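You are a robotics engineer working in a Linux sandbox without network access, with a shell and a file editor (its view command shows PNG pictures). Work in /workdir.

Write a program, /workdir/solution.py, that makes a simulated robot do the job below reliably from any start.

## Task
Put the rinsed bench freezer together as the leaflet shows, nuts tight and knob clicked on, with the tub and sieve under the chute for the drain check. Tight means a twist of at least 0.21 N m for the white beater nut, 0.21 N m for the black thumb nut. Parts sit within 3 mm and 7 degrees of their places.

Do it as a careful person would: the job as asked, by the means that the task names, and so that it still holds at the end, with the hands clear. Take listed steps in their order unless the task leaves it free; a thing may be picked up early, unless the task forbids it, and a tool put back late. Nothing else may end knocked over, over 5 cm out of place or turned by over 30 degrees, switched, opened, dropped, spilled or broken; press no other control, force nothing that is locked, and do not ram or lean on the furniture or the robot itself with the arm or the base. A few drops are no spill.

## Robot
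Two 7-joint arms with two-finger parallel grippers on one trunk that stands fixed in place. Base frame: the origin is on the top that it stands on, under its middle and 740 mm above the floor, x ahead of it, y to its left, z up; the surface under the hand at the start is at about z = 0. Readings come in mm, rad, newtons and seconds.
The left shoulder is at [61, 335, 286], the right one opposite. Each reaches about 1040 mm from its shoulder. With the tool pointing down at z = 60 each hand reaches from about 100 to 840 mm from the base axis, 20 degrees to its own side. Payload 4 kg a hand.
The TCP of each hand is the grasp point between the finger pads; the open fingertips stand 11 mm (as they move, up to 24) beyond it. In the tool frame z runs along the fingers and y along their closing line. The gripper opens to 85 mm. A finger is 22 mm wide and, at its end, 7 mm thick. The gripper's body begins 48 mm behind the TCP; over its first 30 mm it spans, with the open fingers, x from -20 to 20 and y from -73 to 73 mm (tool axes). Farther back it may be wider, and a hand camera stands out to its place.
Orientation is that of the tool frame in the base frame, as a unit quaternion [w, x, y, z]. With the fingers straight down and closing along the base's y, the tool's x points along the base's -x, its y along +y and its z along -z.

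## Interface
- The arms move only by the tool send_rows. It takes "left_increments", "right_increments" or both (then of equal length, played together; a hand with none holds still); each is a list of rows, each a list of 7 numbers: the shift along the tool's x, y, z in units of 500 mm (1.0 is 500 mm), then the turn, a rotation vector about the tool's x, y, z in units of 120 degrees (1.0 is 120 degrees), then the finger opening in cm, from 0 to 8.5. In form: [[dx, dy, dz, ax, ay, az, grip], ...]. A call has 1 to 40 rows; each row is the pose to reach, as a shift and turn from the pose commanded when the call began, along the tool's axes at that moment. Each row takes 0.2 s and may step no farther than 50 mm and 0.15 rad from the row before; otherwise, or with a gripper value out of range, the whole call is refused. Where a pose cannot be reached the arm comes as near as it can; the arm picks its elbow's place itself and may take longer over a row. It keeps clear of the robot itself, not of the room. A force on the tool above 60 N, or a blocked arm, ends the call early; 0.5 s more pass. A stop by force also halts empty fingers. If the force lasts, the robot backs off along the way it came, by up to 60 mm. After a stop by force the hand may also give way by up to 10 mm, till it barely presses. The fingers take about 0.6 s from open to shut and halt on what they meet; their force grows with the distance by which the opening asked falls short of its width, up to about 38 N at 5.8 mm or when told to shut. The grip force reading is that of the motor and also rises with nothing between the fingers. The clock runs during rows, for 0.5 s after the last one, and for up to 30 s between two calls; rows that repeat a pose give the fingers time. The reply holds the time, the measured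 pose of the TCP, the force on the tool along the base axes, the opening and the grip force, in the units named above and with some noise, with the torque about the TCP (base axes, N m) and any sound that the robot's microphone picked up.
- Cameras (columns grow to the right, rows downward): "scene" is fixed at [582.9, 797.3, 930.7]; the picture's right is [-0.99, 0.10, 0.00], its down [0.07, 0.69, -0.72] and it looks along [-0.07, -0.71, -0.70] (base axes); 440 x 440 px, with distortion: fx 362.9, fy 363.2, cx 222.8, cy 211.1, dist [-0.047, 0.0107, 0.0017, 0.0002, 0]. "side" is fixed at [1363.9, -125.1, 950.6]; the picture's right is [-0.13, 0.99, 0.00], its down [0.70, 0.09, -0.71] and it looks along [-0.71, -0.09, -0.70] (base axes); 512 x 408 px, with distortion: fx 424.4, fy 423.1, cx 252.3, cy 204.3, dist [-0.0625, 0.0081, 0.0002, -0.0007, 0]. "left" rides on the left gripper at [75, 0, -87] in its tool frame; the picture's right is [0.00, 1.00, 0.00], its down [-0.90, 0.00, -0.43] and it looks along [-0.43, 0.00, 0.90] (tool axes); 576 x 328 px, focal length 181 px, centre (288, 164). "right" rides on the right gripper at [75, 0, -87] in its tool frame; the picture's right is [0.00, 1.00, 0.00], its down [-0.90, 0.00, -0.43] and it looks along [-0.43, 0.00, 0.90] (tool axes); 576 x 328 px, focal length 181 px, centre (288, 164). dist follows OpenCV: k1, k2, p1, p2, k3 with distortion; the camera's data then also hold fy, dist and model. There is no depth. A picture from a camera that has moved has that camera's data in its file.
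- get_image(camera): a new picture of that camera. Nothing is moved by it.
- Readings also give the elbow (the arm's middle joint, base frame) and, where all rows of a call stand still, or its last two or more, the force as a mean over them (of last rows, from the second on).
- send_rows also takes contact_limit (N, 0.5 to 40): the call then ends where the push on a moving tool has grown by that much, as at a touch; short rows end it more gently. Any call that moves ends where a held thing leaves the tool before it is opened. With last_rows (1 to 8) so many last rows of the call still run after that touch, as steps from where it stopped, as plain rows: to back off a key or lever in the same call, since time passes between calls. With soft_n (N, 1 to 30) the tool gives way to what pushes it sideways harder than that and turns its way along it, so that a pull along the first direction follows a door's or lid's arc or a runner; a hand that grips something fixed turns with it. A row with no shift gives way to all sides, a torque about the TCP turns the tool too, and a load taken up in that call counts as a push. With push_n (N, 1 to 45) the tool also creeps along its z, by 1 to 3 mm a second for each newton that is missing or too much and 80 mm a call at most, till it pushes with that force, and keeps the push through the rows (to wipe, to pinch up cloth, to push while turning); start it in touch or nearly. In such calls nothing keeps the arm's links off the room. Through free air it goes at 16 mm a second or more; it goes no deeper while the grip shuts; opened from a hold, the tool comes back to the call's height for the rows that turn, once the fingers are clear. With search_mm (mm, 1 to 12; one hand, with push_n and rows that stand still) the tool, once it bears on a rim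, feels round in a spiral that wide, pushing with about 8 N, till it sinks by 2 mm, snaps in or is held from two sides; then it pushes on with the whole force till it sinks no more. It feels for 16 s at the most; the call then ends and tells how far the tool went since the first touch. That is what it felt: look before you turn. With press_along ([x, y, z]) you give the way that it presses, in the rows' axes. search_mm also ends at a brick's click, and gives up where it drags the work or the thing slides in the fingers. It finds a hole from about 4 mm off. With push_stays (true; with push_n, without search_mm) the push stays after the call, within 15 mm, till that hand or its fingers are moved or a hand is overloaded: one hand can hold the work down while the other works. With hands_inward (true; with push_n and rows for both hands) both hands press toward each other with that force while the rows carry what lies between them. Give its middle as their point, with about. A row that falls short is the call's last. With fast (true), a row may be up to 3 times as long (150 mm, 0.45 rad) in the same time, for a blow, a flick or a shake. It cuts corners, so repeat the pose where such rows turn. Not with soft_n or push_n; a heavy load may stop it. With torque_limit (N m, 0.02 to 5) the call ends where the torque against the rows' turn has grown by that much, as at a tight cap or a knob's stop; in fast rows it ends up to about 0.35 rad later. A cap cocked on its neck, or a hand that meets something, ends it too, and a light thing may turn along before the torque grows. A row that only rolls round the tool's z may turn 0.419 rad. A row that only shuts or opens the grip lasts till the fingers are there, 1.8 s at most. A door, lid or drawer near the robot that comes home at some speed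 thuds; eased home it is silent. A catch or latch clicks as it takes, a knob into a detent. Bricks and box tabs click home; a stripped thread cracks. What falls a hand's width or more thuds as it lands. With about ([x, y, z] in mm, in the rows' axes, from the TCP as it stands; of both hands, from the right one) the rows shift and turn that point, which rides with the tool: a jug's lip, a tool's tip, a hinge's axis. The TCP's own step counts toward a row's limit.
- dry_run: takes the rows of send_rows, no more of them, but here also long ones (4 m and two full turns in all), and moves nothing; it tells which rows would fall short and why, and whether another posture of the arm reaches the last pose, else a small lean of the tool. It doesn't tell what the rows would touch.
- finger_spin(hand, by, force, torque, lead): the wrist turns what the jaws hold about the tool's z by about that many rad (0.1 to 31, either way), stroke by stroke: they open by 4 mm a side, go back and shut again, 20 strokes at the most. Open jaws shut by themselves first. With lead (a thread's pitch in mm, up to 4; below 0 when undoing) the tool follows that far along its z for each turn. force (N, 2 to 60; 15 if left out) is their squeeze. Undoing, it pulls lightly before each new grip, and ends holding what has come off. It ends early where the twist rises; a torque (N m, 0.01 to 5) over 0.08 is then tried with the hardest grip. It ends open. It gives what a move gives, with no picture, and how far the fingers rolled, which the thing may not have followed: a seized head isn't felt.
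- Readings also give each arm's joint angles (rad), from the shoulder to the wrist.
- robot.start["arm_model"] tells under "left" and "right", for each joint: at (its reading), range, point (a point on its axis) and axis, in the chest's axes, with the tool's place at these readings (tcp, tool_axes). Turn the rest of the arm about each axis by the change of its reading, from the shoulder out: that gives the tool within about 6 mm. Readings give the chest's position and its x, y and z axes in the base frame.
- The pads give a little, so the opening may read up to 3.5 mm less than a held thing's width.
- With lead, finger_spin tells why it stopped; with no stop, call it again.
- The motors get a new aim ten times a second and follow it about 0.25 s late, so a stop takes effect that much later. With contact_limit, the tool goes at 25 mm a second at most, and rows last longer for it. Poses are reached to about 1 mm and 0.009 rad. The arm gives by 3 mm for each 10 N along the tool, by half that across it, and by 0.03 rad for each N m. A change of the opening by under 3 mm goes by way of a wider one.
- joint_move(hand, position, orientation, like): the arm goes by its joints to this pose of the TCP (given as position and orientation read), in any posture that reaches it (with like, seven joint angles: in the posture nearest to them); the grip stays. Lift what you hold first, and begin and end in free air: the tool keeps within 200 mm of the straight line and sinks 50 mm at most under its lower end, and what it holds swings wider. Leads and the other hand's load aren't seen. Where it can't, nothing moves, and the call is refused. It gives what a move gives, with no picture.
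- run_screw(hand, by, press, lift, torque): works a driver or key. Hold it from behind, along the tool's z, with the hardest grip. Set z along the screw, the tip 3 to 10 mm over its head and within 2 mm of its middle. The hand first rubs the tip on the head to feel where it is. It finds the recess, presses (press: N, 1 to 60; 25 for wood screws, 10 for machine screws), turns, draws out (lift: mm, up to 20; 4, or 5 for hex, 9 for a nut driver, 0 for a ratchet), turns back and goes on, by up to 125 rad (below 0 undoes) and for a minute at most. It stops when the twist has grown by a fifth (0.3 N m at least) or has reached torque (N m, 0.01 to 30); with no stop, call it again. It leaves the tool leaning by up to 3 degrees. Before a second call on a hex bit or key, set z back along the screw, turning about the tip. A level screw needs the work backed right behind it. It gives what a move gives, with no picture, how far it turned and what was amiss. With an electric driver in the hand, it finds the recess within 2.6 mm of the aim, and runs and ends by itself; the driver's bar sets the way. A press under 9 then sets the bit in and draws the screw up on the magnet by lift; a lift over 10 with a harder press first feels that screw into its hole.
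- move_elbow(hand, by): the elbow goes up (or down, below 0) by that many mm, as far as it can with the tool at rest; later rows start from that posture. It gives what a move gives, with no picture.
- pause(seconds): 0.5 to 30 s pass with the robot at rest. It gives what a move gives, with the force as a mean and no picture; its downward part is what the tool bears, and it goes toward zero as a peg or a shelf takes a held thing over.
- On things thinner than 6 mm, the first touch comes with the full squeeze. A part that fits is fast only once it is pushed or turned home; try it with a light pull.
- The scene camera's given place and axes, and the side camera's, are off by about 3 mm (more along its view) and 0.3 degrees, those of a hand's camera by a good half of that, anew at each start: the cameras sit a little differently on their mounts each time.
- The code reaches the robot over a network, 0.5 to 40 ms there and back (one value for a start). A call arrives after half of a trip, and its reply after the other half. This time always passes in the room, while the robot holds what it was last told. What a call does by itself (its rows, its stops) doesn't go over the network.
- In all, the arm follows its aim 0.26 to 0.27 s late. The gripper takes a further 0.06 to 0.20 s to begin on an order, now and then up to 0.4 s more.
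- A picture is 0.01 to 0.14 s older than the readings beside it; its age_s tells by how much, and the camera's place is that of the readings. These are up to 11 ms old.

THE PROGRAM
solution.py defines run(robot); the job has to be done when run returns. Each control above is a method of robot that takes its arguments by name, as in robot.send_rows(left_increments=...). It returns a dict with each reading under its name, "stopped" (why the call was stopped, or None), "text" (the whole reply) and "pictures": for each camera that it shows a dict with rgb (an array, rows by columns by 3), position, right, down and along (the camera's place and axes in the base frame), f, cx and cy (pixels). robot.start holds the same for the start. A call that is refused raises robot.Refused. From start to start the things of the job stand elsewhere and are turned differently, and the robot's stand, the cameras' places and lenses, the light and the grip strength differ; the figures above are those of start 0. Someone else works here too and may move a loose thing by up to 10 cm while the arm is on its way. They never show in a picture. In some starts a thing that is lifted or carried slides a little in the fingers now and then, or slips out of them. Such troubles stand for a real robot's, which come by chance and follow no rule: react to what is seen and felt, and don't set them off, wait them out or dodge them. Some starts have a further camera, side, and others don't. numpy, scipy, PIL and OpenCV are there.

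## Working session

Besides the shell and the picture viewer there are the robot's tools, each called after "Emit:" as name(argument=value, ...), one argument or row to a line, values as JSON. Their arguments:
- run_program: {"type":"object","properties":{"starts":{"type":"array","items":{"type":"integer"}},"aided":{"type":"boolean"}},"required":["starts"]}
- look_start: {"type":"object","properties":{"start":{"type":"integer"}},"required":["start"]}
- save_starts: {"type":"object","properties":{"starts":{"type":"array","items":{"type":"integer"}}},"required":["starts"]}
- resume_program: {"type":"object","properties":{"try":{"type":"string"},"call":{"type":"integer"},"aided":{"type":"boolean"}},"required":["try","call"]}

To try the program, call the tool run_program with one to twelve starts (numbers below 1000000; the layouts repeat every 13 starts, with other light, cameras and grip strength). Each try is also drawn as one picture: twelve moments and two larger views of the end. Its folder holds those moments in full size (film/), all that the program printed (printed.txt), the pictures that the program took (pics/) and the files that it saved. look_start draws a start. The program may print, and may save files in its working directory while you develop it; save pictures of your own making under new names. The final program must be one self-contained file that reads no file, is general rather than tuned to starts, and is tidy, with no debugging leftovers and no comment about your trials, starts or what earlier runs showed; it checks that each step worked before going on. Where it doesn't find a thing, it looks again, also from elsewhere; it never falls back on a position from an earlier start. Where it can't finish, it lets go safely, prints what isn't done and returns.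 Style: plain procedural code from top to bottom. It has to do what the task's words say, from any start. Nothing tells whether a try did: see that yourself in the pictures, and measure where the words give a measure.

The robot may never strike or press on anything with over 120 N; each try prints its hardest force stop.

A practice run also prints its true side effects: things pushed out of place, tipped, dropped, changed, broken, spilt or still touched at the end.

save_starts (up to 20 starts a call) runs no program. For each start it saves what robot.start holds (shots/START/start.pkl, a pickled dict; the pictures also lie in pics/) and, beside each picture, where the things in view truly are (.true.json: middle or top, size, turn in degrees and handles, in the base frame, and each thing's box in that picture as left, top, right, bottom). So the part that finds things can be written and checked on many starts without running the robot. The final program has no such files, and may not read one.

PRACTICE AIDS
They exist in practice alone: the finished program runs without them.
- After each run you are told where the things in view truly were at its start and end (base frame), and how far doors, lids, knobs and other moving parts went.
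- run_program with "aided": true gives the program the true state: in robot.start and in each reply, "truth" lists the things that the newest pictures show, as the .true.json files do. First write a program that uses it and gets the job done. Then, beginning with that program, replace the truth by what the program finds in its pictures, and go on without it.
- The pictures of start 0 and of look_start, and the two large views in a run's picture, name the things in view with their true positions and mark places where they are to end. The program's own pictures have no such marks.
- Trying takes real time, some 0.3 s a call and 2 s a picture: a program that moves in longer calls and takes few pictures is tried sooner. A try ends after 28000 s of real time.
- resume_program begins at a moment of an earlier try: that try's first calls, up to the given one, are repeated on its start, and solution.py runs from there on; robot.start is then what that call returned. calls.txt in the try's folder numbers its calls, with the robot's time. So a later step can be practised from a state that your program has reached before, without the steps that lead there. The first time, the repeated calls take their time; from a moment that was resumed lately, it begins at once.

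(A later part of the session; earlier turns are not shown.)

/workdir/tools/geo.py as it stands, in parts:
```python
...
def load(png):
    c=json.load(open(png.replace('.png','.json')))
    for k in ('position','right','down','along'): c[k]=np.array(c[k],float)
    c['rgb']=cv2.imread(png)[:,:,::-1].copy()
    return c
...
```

View /workdir/view/m.png

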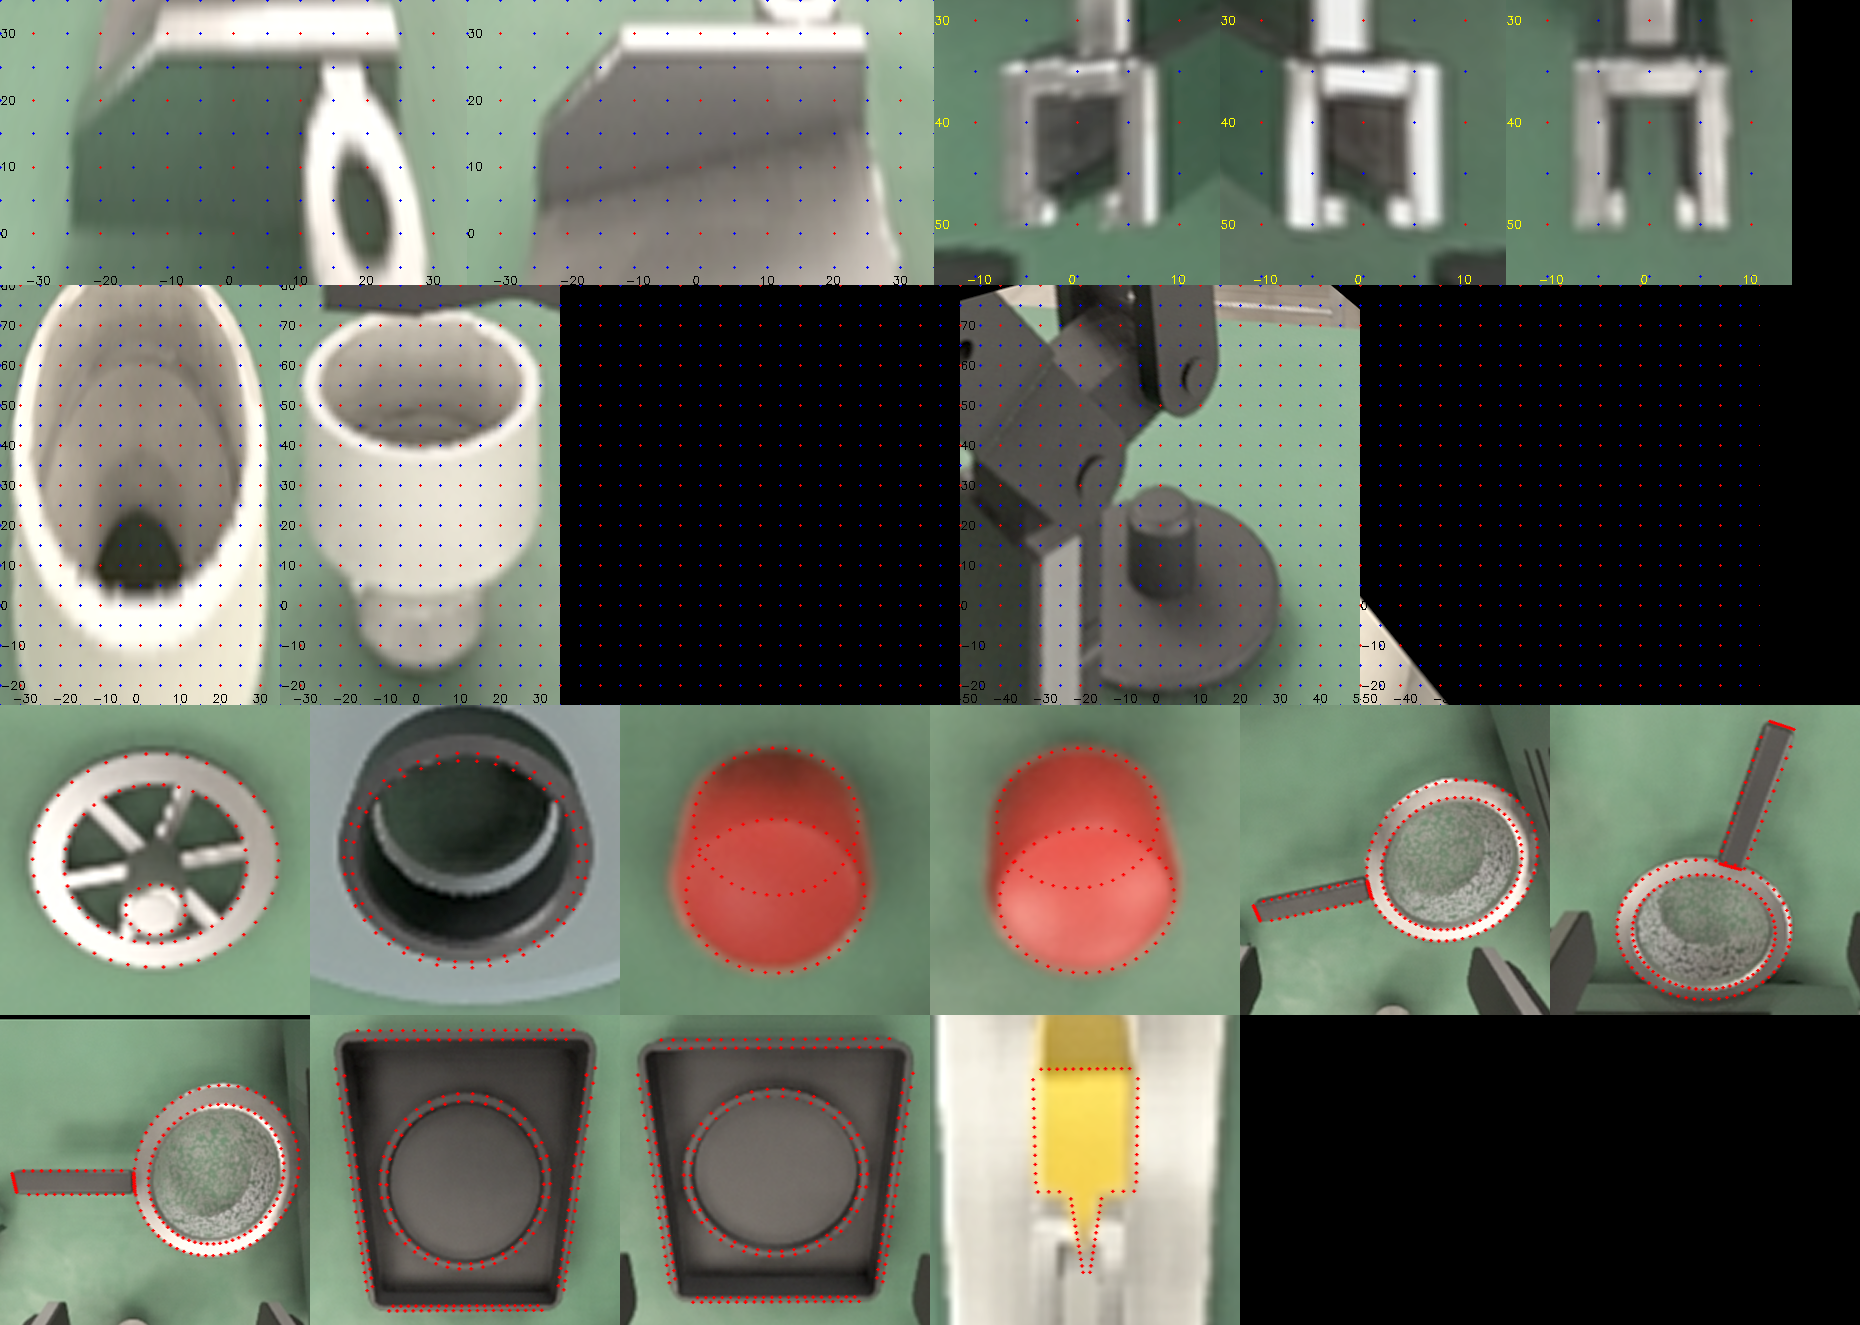

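```bash
cd /workdir; ls; ls tools runs; cat tools/lib0.py; cat tools/meas.py
```

```text
ex1.py
ex2.py
ex3.py
ex4.py
pics
runs
shots
solution.py
start0
tools
v004.pkl
v005.pkl
v007.pkl
view
w004.pkl
w007.pkl
wall.pkl
runs:
002_start4
003_start0
004_start0
005_start7
007_start7

tools:
geo.py
lib0.py
meas.py
montage.py
import numpy as np, cv2, pickle
from scipy.spatial.transform import Rotation as Rot
S={}
def unit(v):
    v=np.asarray(v,float); return v/np.linalg.norm(v)
def note(r):
    for k,v in r.items():
        if k not in('pictures',): S[k]=v
    return r
def pose(h):
    q=S[h+'_orientation']; return np.array(S[h+'_position'],float),Rot.from_quat([q[1],q[2],q[3],q[0]]).as_matrix()
def quat(R):
    q=Rot.from_matrix(R).as_quat(); return [float(q[3]),float(q[0]),float(q[1]),float(q[2])]
def down(yaw):
    return Rot.from_euler('z',yaw,degrees=True).as_matrix()@np.diag([-1.,1,-1])
def rows_to(h,way,grip,step=45,turn=0.14):
    p0,R0=pose(h);p,R=p0,R0;rows=[]
    for P,Q in way:
        P=np.asarray(P,float)
        rv=Rot.from_matrix(R.T@Q).as_rotvec()
        n=max(1,int(np.ceil(max(np.linalg.norm(P-p)/step,np.linalg.norm(rv)/turn))))
        for i in range(1,n+1):
            pi=p+(P-p)*i/n;Ri=R@Rot.from_rotvec(rv*i/n).as_matrix()
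            rows.append([*(R0.T@(pi-p0)/500),*(Rot.from_matrix(R0.T@Ri).as_rotvec()/np.radians(120)),grip/10])
        p,R=P,Q
    return [[float(x) for x in r] for r in rows]
GRIP={'left':85,'right':85}
def go(h,P,R,grip=None,step=45,**kw):
    if grip is not None: GRIP[h]=grip
    while True:
        rows=rows_to(h,[(P,R)],GRIP[h],step)
        r=note(S['robot'].send_rows(**{h+'_increments':rows[:40]},**kw))
        if len(rows)<=40 or r['stopped']: break
    p,Q=pose(h)
    print('go',h,np.round(P,1),'err',np.round(p-P,2),round(np.degrees(Rot.from_matrix(Q.T@R).magnitude()),2),r['stopped'],list(r['pictures']),S['time_s'])
    return r
CAMP=np.array([75,0,-87.]);CAMR=np.array([[0,1,0],[-0.9026,0,-0.4306],[-0.4306,0,0.9026]])
def cam_pose(eye,along,downv):
    a=unit(along);d=unit(np.asarray(downv,float)-a*np.dot(a,downv));r=np.cross(d,a)
    R=np.array([r,d,a]).T@CAMR
    R=Rot.from_matrix(R).as_matrix()
    return np.asarray(eye,float)-R@CAMP,R
def snap(h):
    r=note(S['robot'].get_image(camera=h)); return r['pictures'][h]
SAVED={}
def keep(h,name):
    SAVED[name]=snap(h); pickle.dump(SAVED,open('views.pkl','wb'))
def jm(h,P,R):
    try:
        r=note(S['robot'].joint_move(hand=h,position=[float(x) for x in P],orientation=quat(R)));print('jm',np.round(P),r['stopped'],S['time_s']);return True
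    except S['robot'].Refused as e: print('refused',e);return False
def reach(h,P,R):
    rows=rows_to(h,[(P,R)],GRIP[h],200,0.6)
    r=S['robot'].dry_run(**{h+'_increments':rows}); return r
def rz(a): return Rot.from_euler('z',a,degrees=True).as_matrix()
def lean(R,a): return R@Rot.from_euler('y',a,degrees=True).as_matrix()
BASE={'left':np.array([60,330.]),'right':np.array([60,-330.])}
def fk(h,q):
    m=S['arm_model'][h];R=np.eye(3);t=np.zeros(3);ax=[];pt=[]
    for a,p,d in zip(m['axis'],m['point'],np.array(q)-m['at']):
        a=unit(a);p=np.array(p);ax.append(R@a);pt.append(R@p+t)
        Q=Rot.from_rotvec(a*d).as_matrix();t=R@(p-Q@p)+t;R=R@Q
    c=np.array(S['chest position'])
    return R@m['tcp']+t+c,R@np.array(m['tool_axes']).T,np.array(ax),np.array(pt)+c
def heading(h,P): d=np.asarray(P)[:2]-BASE[h];return np.degrees(np.arctan2(d[1],d[0]))
def yaw_of(R): return np.degrees(np.arctan2(-R[0,1],R[1,1]))
def ik(h,P,R):
    s=1 if h=='right' else -1;hd=heading(h,P)
    q=np.array([s*np.radians(hd),0.6,0,1.4,0,1.1,s*np.radians((yaw_of(R)-hd)%360-180)]);q0=q.copy()
    for i in range(100):
        p,Q,ax,pt=fk(h,q)
        e=np.r_[(P-p)/300,Rot.from_matrix(R@Q.T).as_rotvec()]
        J=np.r_[np.cross(ax,p-pt).T/300,ax.T];J[:,2]=0
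        dq=J.T@np.linalg.solve(J@J.T+1e-3*np.eye(6),e);q+=dq*min(1,0.3/np.abs(dq).max())
        if np.abs(dq).max()<1e-5:break
    return q,np.linalg.norm(e)
def jm(h,P,R):
    P=np.array(P,float);q,e=ik(h,P,R)
    try:
        r=note(S['robot'].joint_move(hand=h,position=[float(x) for x in P],orientation=quat(R),like=[float(x) for x in q]));print('jm',np.round(P),q.round(2),e.round(4),S[h+'_joint angles'],r['stopped'],S['time_s']);return True
    except S['robot'].Refused as e: print('refused',e);return False
def travel(h,P,R,grip=None):
    # straight line; yaw goes the way round that the last joint allows
    if grip is not None: GRIP[h]=grip
    p,Q=pose(h);P=np.array(P,float)
    s=1 if h=='right' else -1
    a0=(yaw_of(Q)-heading(h,p))%360
    j7=np.degrees(s*S[h+'_joint angles'][6])+180
    a0+=360*round((j7-a0)/360)
    a0+=heading(h,p);a1=(yaw_of(R)-heading(h,P))%360+heading(h,P)
    L0=down(yaw_of(Q)).T@Q;L1=down(yaw_of(R)).T@R;rv=Rot.from_matrix(L0.T@L1).as_rotvec()
    n=int(max(np.linalg.norm(P-p)/42,(abs(np.radians(a1-a0))+np.linalg.norm(rv))/0.135))+1
    way=[(p+(P-p)*i/n,down(a0+(a1-a0)*i/n)@L0@Rot.from_rotvec(rv*i/n).as_matrix()) for i in range(1,n+1)]
    for k in range(0,n,20):
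        r=note(S['robot'].send_rows(**{h+'_increments':rows_to(h,way[k:k+20],GRIP[h],49,0.149)}))
    p,Q=pose(h)
    print('tr',h,np.round(P),round(yaw_of(R)),'err',np.round(p-P,1),round(np.degrees(Rot.from_matrix(Q.T@R).magnitude()),2),r['stopped'],S[h+'_joint angles'],S['time_s'],[l for l in r['text'].split('\n') if not l.startswith(('left_','right_','chest','time_s','right joints','left joints'))])
    return r
import numpy as np,cv2,pickle
from scipy.spatial.transform import Rotation as Rot
from geo import grid,rz
def mkview(p):
    M=np.array([p['right'],p['down'],p['along']],float);u,s,v=np.linalg.svd(M)
    img=cv2.GaussianBlur(p['rgb'].astype(np.float32),(0,0),0.5)
    return dict(R=u@v,C=np.array(p['position'],float),f=p['f'],c=np.array([p['cx']-.5,p['cy']-.5]),img=img,rgb=p['rgb'])
def fixed(v,m):
    return dict(v,R=Rot.from_rotvec(np.radians(m[3:6])).as_matrix()@v['R'],C=v['C']+v['R'].T@np.array(m[:3]))
def project(v,P):
    q=(P-v['C'])@v['R'].T
    return q[...,:2]/np.maximum(q[...,2:],1)*v['f']+v['c']
def ray(v,uv):
    d=np.r_[(np.array(uv)-v['c'])/v['f'],1]@v['R'];return d/np.linalg.norm(d)
def tri(obs):
    A=np.zeros((3,3));b=np.zeros(3)
    for c,uv in obs:
        d=ray(c,uv);M=np.eye(3)-np.outer(d,d);A+=M;b+=M@c['C']
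    X=np.linalg.solve(A,b)
    return X,[np.round(project(c,X)-uv,1) for c,uv in obs]
def circle(r,z,x=0,y=0,n=40,a0=0,a1=360):
    a=np.radians(a0+(a1-a0)*(np.arange(n)+.5)/n)
    return np.c_[x+r*np.cos(a),y+r*np.sin(a),z+0*a,-np.sin(a),np.cos(a),0*a]
def line(a,b,n=12,m=0.08):
    a=np.array(a,float);b=np.array(b,float);t=np.linspace(m,1-m,n)[:,None]
    return np.c_[a+(b-a)*t,np.tile((b-a)/np.linalg.norm(b-a),(n,1))]
def rect(x0,x1,y0,y1,z,n=12,m=0.1):
    c=[(x0,y0,z),(x1,y0,z),(x1,y1,z),(x0,y1,z)]
    return np.vstack([line(c[i],c[(i+1)%4],n,m) for i in range(4)])
def place(E,x,y,a,z=0):
    R=rz(a);return np.c_[E[:,:3]@R.T+[x,y,z],E[:,3:]@R.T]
def fingers(uv):
    du=np.abs(uv[:,0]-287.5)
    return (uv[:,1]>186)&(du>52)|(uv[:,1]>262)
def search(v,E,reach):
    uv=project(v,E[:,:3]);t=project(v,E[:,:3]+E[:,3:]*.1)-uv;t/=np.linalg.norm(t,axis=1,keepdims=True)+1e-9
    n=np.c_[-t[:,1],t[:,0]];s=np.arange(-reach-1,reach+1.01,.25)
    prof=0
    for k in(-1,0,1):
        g=(uv[:,None]+n[:,None]*s[None,:,None]+t[:,None]*k*.8).astype(np.float32)
        prof=prof+cv2.remap(v['img'],g[...,0],g[...,1],cv2.INTER_CUBIC)/3
    G=np.linalg.norm(prof[:,4:]-prof[:,:-4],axis=2);s=s[2:-2]
    pk=(G[:,1:-1]>=G[:,2:])&(G[:,1:-1]>G[:,:-2])
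    sc=pk*np.sqrt(G[:,1:-1])*np.exp(-.5*(s[1:-1]/reach*1.3)**2);i=sc.argmax(1)+1;r=np.arange(len(i))
    a,b,c=G[r,i-1],G[r,i],G[r,i+1];off=s[i]+.25*np.clip(.5*(a-c)/np.minimum(a-2*b+c,-1e-6),-1,1)
    ok=(sc.max(1)>0)&(uv[:,0]>4)&(uv[:,0]<571)&(uv[:,1]>4)&~fingers(uv)&(((E[:,:3]-v['C'])@v['R'][2])>20)
    return uv,n,off,ok*np.clip((b-5)/20,0,1)
def fit(views,model,P,free,reaches=(5,3,2,1.5,1.5),sig={},verbose=True):
    """model(P,k,view)->edges in world; P dict; mount = m0..m5"""
    P=dict(P);P0=dict(P)
    def V(P): 
        m=[P.get(f'm{i}',0) for i in range(6)];return {k:dict(fixed(v,m),f=v['f']*P.get('fs',1)) for k,v in views.items()}
    for reach in reaches:
        vs=V(P);M={k:search(v,model(P,k,v),reach) for k,v in vs.items()}
        tgt=np.concatenate([(m[0]*m[1]).sum(1)+m[2] for m in M.values()]);w0=np.concatenate([m[3] for m in M.values()])
        def f(P): return np.concatenate([(project(v,model(P,k,v)[:,:3])*M[k][1]).sum(1) for k,v in V(P).items()])
        y=f(P);J=np.array([(f({**P,n:P.get(n,0)+1e-3})-y)/1e-3 for n in free]).T
        d=np.zeros(len(free));pr=np.array([0.3/sig.get(n,20) for n in free])**2;x0=np.array([P0.get(n,0)-P.get(n,0) for n in free])
        for it in range(8):
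            r=tgt-y-J@d;w=w0/(1+(r/max(.3,reach/(2+it)))**2)
            H=J.T@(J*w[:,None])+np.diag(pr);d=np.linalg.solve(H,J.T@(w*(tgt-y))+pr*x0)
        for n,x in zip(free,d):P[n]=P.get(n,0)+x
    sd=np.sqrt(np.diag(np.linalg.inv(H)))*.3
    if verbose: print(' '.join(f'{n}={P[n]:.2f}({s:.2f})' for n,s in zip(free,sd)),'| med res',np.median(np.abs(r[w0>.5])).round(3))
    return P,V(P)
def draw(v,E,r=None,size=480,centre=None,gamma=0.8):
    uv=project(v,E[:,:3])
    c=(uv.max(0)+uv.min(0))/2 if centre is None else project(v,np.array(centre,float))
    if r is None: r=(uv.max(0)-uv.min(0)).max()/2+8
    s=size/(2*r);A=np.array([[s,0,size/2-s*c[0]],[0,s,size/2-s*c[1]]])
    im=cv2.warpAffine(v['rgb'],A,(size,size),flags=cv2.INTER_CUBIC);im=(255*(im/255.)**gamma).astype(np.uint8)
    for p in uv@A[:,:2].T+A[:,2]:
        if np.abs(p).max()<1e4: cv2.circle(im,(int(p[0]*16),int(p[1]*16)),18,(255,0,0),-1,cv2.LINE_AA,4)
    return im
def orthov(v,o,yaw,z,xr,yr,res,step=5,gamma=.8):
    # picture: right = +y, down = +x of the part's frame
    xs=np.arange(xr[0],xr[1],res);ys=np.arange(yr[0],yr[1],res);Y,X=np.meshgrid(ys,xs)
    P=np.stack([X,Y,z+0*X],-1)@rz(yaw).T+[o[0],o[1],0];uv=project(v,P).astype(np.float32)
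    im=cv2.remap(v['rgb'],uv[...,0],uv[...,1],cv2.INTER_CUBIC);im=(255*(im/255.)**gamma).astype(np.uint8)
    for x in range(int(np.ceil(xr[0]/step))*step,int(xr[1])+1,step):
        for y in range(int(np.ceil(yr[0]/step))*step,int(yr[1])+1,step):
            cv2.circle(im,(int(round((y-yr[0])/res)),int(round((x-xr[0])/res))),1,(255,0,0) if x%(2*step)==0 and y%(2*step)==0 else (0,0,255),-1)
        if x%(2*step)==0: cv2.putText(im,str(x),(0,int((x-xr[0])/res)+4),0,.38,(255,255,0),1)
    for y in range(int(np.ceil(yr[0]/step/2))*step*2,int(yr[1])+1,step*2): cv2.putText(im,str(y),(int((y-yr[0])/res)-8,im.shape[0]-3),0,.38,(255,255,0),1)
    return im
def orthop(v,o,ex,ey,xr,yr,res,step=5,gamma=.7):
    xs=np.arange(xr[0],xr[1],res);ys=np.arange(yr[1],yr[0],-res);X,Y=np.meshgrid(xs,ys)
    P=np.array(o,float)+X[...,None]*np.array(ex)+Y[...,None]*np.array(ey);uv=project(v,P).astype(np.float32)
    im=cv2.remap(v['rgb'],uv[...,0],uv[...,1],cv2.INTER_CUBIC);im=(255*(im/255.)**gamma).astype(np.uint8)
    for x in range(int(np.ceil(xr[0]/step))*step,int(xr[1])+1,step):
        for y in range(int(np.ceil(yr[0]/step))*step,int(yr[1])+1,step):
            cv2.circle(im,(int(round((x-xr[0])/res)),int(round((yr[1]-y)/res))),1,(255,0,0) if x%(2*step)==0 and y%(2*step)==0 else (0,0,255),-1)
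        if x%(2*step)==0: cv2.putText(im,str(x),(int((x-xr[0])/res)-8,im.shape[0]-3),0,.38,(0,0,0),1)
    for y in range(int(np.ceil(yr[0]/step/2))*step*2,int(yr[1])+1,step*2): cv2.putText(im,str(y),(0,int((yr[1]-y)/res)+4),0,.38,(0,0,0),1)
    return im
```

```bash
cd /workdir; cat tools/geo.py; cat tools/montage.py; ls shots/7 shots/7/pics; cat shots/7/pics/*scene.true.json | head -c 5000
```

```text
import numpy as np, cv2, json, pickle, glob
def load(png):
    c=json.load(open(png.replace('.png','.json')))
    for k in ('position','right','down','along'): c[k]=np.array(c[k],float)
    c['rgb']=cv2.imread(png)[:,:,::-1].copy()
    return c
def camR(c):
    M=np.array([c['right'],c['down'],c['along']],float)
    u,s,v=np.linalg.svd(M); return u@v
def K(c): return np.array([[c['f'],0,c['cx']],[0,c.get('fy',c['f']),c['cy']],[0,0,1.]])
def proj(c,P):
    P=np.asarray(P,float); q=(P-c['position'])@camR(c).T
    x=q[...,0]/q[...,2];y=q[...,1]/q[...,2]
    if 'dist' in c:
        k1,k2,p1,p2,k3=c['dist'];r2=x*x+y*y;g=1+k1*r2+k2*r2*r2+k3*r2**3
        x,y=x*g+2*p1*x*y+p2*(r2+2*x*x),y*g+p1*(r2+2*y*y)+2*p2*x*y
    return np.stack([c['f']*x+c['cx'],c.get('fy',c['f'])*y+c['cy']],-1)
def ray(c,uv):
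    uv=np.asarray(uv,float).reshape(-1,1,2)
    n=cv2.undistortPoints(uv,K(c),np.array(c.get('dist',[0]*5),float)).reshape(-1,2)
    d=np.c_[n,np.ones(len(n))]@camR(c)
    return d/np.linalg.norm(d,axis=1,keepdims=True)
def onz(c,uv,z):
    d=ray(c,uv); t=(z-c['position'][2])/d[:,2]
    return np.squeeze(c['position']+d*t[:,None])
def tri(obs):
    A=np.zeros((3,3));b=np.zeros(3)
    for c,uv in obs:
        d=ray(c,uv)[0];M=np.eye(3)-np.outer(d,d);A+=M;b+=M@c['position']
    return np.linalg.solve(A,b)
def ortho(c,o,ex,ey,xr,yr,res):
    xs=np.arange(xr[0],xr[1],res);ys=np.arange(yr[0],yr[1],res)
    X,Y=np.meshgrid(xs,ys)
    P=np.asarray(o,float)+X[...,None]*np.asarray(ex,float)+Y[...,None]*np.asarray(ey,float)
    uv=proj(c,P).astype(np.float32)
    return cv2.remap(c['rgb'],uv[...,0],uv[...,1],cv2.INTER_CUBIC)
def grid(ims,cols,scale=1,out='view/m.png',names=None):
    ims=[cv2.resize(np.ascontiguousarray(i),None,fx=scale,fy=scale,interpolation=cv2.INTER_CUBIC) for i in ims]
    h=max(i.shape[0] for i in ims);w=max(i.shape[1] for i in ims)
    rows=(len(ims)+cols-1)//cols
    M=np.zeros((rows*h,cols*w,3),np.uint8)
    for k,i in enumerate(ims):
        r,c=divmod(k,cols)
        if i.ndim==2: i=np.dstack([i]*3)
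        M[r*h:r*h+i.shape[0],c*w:c*w+i.shape[1]]=i
        if names: cv2.putText(M,str(names[k]),(c*w+3,r*h+14),0,0.5,(255,255,0),1)
    cv2.imwrite(out,M[:,:,::-1])
def rz(a):
    a=np.radians(a);return np.array([[np.cos(a),-np.sin(a),0],[np.sin(a),np.cos(a),0],[0,0,1]])
import sys,cv2,numpy as np
def mont(files,cols,scale=1.0,out='view/m.png',labels=True):
    ims=[cv2.imread(f) for f in files]
    ims=[cv2.resize(i,None,fx=scale,fy=scale,interpolation=cv2.INTER_CUBIC) for i in ims]
    h=max(i.shape[0] for i in ims);w=max(i.shape[1] for i in ims)
    rows=(len(ims)+cols-1)//cols
    M=np.zeros((rows*h,cols*w,3),np.uint8)
    for k,i in enumerate(ims):
        r,c=divmod(k,cols)
        M[r*h:r*h+i.shape[0],c*w:c*w+i.shape[1]]=i
        if labels: cv2.putText(M,files[k][-28:],(c*w+3,r*h+12),0,0.4,(0,255,255),1)
    cv2.imwrite(out,M)
if __name__=='__main__':
    mont(sys.argv[4:],int(sys.argv[2]),float(sys.argv[3]),sys.argv[1])
shots/7:
pics
start.pkl

shots/7/pics:
000_left.json
000_left.png
000_left.true.json
000_right.json
000_right.png
000_right.true.json
000_scene.json
000_scene.png
000_scene.true.json
000_side.json
000_side.png
000_side.true.json
{"time_s": 0.0, "things": [{"name": "shaft seal", "centre": [611.0, -371.0, 6.0], "size": [25.0, 25.0, 12.0], "yaw": 7.0, "tilt": 0, "foot_top_z": [0.0, 12.0], "box": [250, 264, 258, 272]}, {"name": "lid gasket", "centre": [313.0, -439.0, 5.0], "size": [154.0, 154.0, 10.0], "yaw": 115.0, "tilt": 0, "foot_top_z": [0.0, 10.0], "box": [153, 208, 197, 248]}, {"name": "small beater", "centre": [490.0, -466.0, 26.0], "size": [100.0, 108.0, 52.0], "yaw": 151.0, "tilt": 0, "foot_top_z": [0.0, 52.0], "box": [190, 245, 223, 278]}, {"name": "scraper", "centre": [589.0, -625.0, 41.0], "size": [25.0, 12.0, 66.0], "yaw": 83.0, "tilt":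 0, "foot_top_z": [8.0, 75.0], "box": [186, 307, 196, 319]}, {"name": "scraper", "centre": [596.0, -572.0, 41.0], "size": [25.0, 12.0, 66.0], "yaw": 83.0, "tilt": 0, "foot_top_z": [8.0, 75.0], "box": [202, 296, 210, 308]}, {"name": "barrel lid", "centre": [383.0, -685.0, 12.0], "size": [210.0, 156.0, 24.0], "yaw": 20.0, "tilt": 0, "foot_top_z": [0.0, 24.0], "box": [100, 265, 160, 312]}, {"name": "feed hopper", "centre": [236.0, 12.0, 29.0], "size": [58.0, 58.0, 58.0], "yaw": -137.0, "tilt": 0, "foot_top_z": [0.0, 58.0], "box": [240, 128, 255, 148]}, {"name": "finger guard", "centre": [267.0, 187.0, 11.0], "size": [50.0, 50.0, 22.0], "yaw": -34.0, "tilt": 0, "foot_top_z": [0.0, 22.0], "box": [275, 119, 288, 129]}, {"name": "hopper cover", "centre": [405.0, 219.0, 13.0], "size": [59.0, 59.0, 26.0], "yaw": 166.0, "tilt": 0, "foot_top_z": [0.0, 26.0], "box": [306, 131, 322, 143]}, {"name": "outlet gate", "centre": [604.0, -509.0, 58.0], "size": [41.0, 12.0, 100.0], "yaw": 83.0, "tilt": 0, "foot_top_z": [8.0, 108.0], "box": [216, 277, 229, 298]}, {"name": "drip pan", "centre": [560.0, -69.0, 10.0], "size": [104.0, 124.0, 20.0], "yaw": 83.0, "tilt": 0, "foot_top_z": [0.0, 20.0], "box": [278, 183, 323, 222]}, {"name": "drain tub", "centre": [580.0, 75.0, 27.0], "size": [92.0, 90.0, 53.0], "yaw": 61.0, "tilt": 0, "foot_top_z": [0.0, 53.0], "box": [318, 165, 344, 192]}, {"name": "small sieve", "centre": [364.0, -52.0, 18.0], "size": [167.0, 98.0, 36.0], "yaw": 73.0, "tilt": 0, "foot_top_z": [0.0, 36.0], "box": [254, 156, 281, 174]}, {"name": "outlet chute", "centre": [371.0, 101.0, 14.0], "size": [78.0, 50.0, 28.0], "yaw": 121.0, "tilt": 0, "foot_top_z": [0.0, 28.0], "box": [281, 138, 296, 155]}, {"name": "white beater nut", "centre": [608.0, -430.0, 9.0], "size": [28.0, 28.0, 18.0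], "yaw": -30.0, "tilt": 0, "foot_top_z": [0.0, 18.0], "box": [236, 274, 245, 283]}, {"name": "black thumb nut", "centre": [608.0, 207.0, 9.0], "size": [28.0, 28.0, 18.0], "yaw": -106.0, "tilt": 0, "foot_top_z": [0.0, 18.0], "box": [352, 162, 360, 170]}]}
```

```bash
cd /workdir; ls start0/pics start0; python3 tools/montage.py view/m.png 2 1.6 start0/pics/000_scene.png start0/pics/000_side.png start0/pics/000_left.png start0/pics/000_right.png; python3 - <<'E'
import pickle,numpy as np
for s in range(13):
    d=pickle.load(open(f'shots/{s}/start.pkl','rb'))
    print(s,list(d['pictures']),np.round(d['left_position']),np.round(d['right_position']))
    import json,glob
    T={}
    for f in glob.glob(f'shots/{s}/pics/*.true.json'):
        for t in json.load(open(f))['things']:
            T[(t['name'],t['centre'][0],t['centre'][1])]=t
    print('   ','; '.join(f"{k[0].split()[-1]} {k[1]:.0f},{k[2]:.0f}" for k,t in sorted(T.items())))
E
```

```text
start0:
pics

start0/pics:
000_left.json
000_left.png
000_right.json
000_right.png
000_scene.json
000_scene.png
000_side.json
000_side.png
0 ['scene', 'right', 'left', 'side'] [360. 109. 355.] [ 398. -231.  361.]
    lid 717,-470; nut 134,221; tub 310,153; pan 415,67; hopper 141,-11; guard 200,-75; cover 123,109; gasket 529,-348; chute 226,237; gate 742,-197; scraper 793,-236; scraper 836,-268; seal 595,-152; beater 655,-246; sieve 263,22; nut 582,24
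1 ['scene', 'right', 'left', 'side'] [460.  -3. 403.] [ 393. -488.  351.]
    lid 424,-738; nut 465,302; tub 579,45; pan 545,-93; hopper 200,39; guard 288,130; cover 396,228; gasket 388,-464; chute 465,103; gate 598,-526; scraper 600,-589; scraper 603,-643; seal 606,-433; beater 467,-418; sieve 403,-42; nut 574,-720
2 ['scene', 'right', 'left', 'side'] [455.  67. 382.] [ 328. -322.  377.]
    lid 359,-740; nut 227,101; tub 568,67; pan 526,-95; hopper 298,86; guard 413,20; cover 323,247; gasket 303,-440; chute 455,153; gate 553,-588; scraper 557,-651; scraper 560,-705; seal 612,-401; beater 491,-463; sieve 271,-85; nut 611,-497
3 ['scene', 'right', 'left', 'side'] [538.  75. 359.] [ 358. -288.  358.]
    lid 401,-743; nut 476,185; tub 575,54; pan 517,-94; hopper 366,18; guard 467,105; cover 612,251; gasket 420,-450; chute 554,147; gate 582,-564; scraper 569,-681; scraper 575,-627; seal 423,-577; beater 358,-472; sieve 283,-97; nut 609,-438
4 ['scene', 'right', 'left', 'side'] [419. 190. 386.] [ 354. -128.  424.]
    lid 707,-437; nut 195,326; tub 298,212; pan 387,103; hopper 183,-79; guard 143,377; cover 114,108; gasket 490,-303; chute 186,183; gate 725,-179; scraper 774,-220; scraper 815,-254; seal 564,-68; beater 590,-207; sieve 252,47; nut 632,-63
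5 ['scene', 'right', 'left', 'side'] [376.   9. 440.] [ 324. -326.  420.]
    lid 426,-708; nut 383,106; tub 569,89; pan 550,-61; hopper 340,45; guard 463,167; cover 403,272; gasket 358,-452; chute 171,-211; gate 597,-559; scraper 599,-623; scraper 601,-677; seal 560,-407; beater 409,-469; sieve 340,-74; nut 509,-369
6 ['scene', 'right', 'left', 'side'] [376.   2. 440.] [ 328. -323.  432.]
    lid 350,-747; nut 628,29; tub 531,41; pan 517,-101; hopper 377,-82; guard 280,199; cover 411,255; gasket 321,-433; chute 395,114; gate 556,-558; scraper 554,-676; scraper 555,-622; seal 486,-544; beater 513,-417; sieve 197,-42; nut 625,-197
7 ['scene', 'right', 'left', 'side'] [454.  76. 379.] [ 376. -265.  365.]
    lid 383,-685; nut 608,207; tub 580,75; pan 560,-69; hopper 236,12; guard 267,187; cover 405,219; gasket 313,-439; chute 371,101; gate 604,-509; scraper 589,-625; scraper 596,-572; seal 611,-371; beater 490,-466; sieve 364,-52; nut 608,-430
8 ['scene', 'right', 'left', 'side'] [460.  -0. 369.] [ 363. -283.  410.]
    lid 404,-682; nut 476,108; tub 578,57; pan 579,-92; hopper 125,-161; guard 523,199; cover 311,149; gasket 340,-464; chute 471,16; gate 575,-525; scraper 575,-642; scraper 575,-588; seal 604,-451; beater 475,-414; sieve 393,-29; nut 596,-366
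9 ['scene', 'right', 'left', 'side'] [459.  32. 383.] [ 338. -311.  397.]
    lid 389,-708; nut 452,259; tub 562,63; pan 553,-94; hopper 254,-70; guard 540,283; cover 405,184; gasket 323,-477; chute 326,49; gate 562,-583; scraper 549,-700; scraper 555,-647; seal 551,-348; beater 499,-460; sieve 402,-20; nut 612,-407
10 ['scene', 'right', 'left', 'side'] [537.  83. 330.] [ 307. -218.  418.]
    lid 398,-708; nut 280,80; tub 548,50; pan 563,-100; hopper 272,-41; guard 381,142; cover 293,256; gasket 318,-411; chute 506,148; gate 586,-504; scraper 587,-621; scraper 587,-567; seal 526,-362; beater 490,-469; sieve 415,7; nut 629,-229
11 ['scene', 'right', 'left', 'side'] [459. -28. 387.] [ 357. -290.  375.]
    lid 405,-687; nut 576,217; tub 537,72; pan 546,-75; hopper 300,-43; guard 270,253; cover 406,101; gasket 381,-459; chute 175,-155; gate 570,-569; scraper 571,-632; scraper 572,-686; seal 589,-491; beater 471,-428; sieve 402,-44; nut 604,-437
12 ['scene', 'right', 'left', 'side'] [376.  12. 440.] [ 426. -433.  349.]
    lid 383,-714; nut 537,187; tub 566,34; pan 541,-94; hopper 177,-178; guard 272,139; cover 409,139; gasket 355,-427; chute 466,42; gate 517,-599; scraper 523,-662; scraper 528,-716; seal 526,-338; beater 478,-450; sieve 402,-20; nut 616,-293
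```

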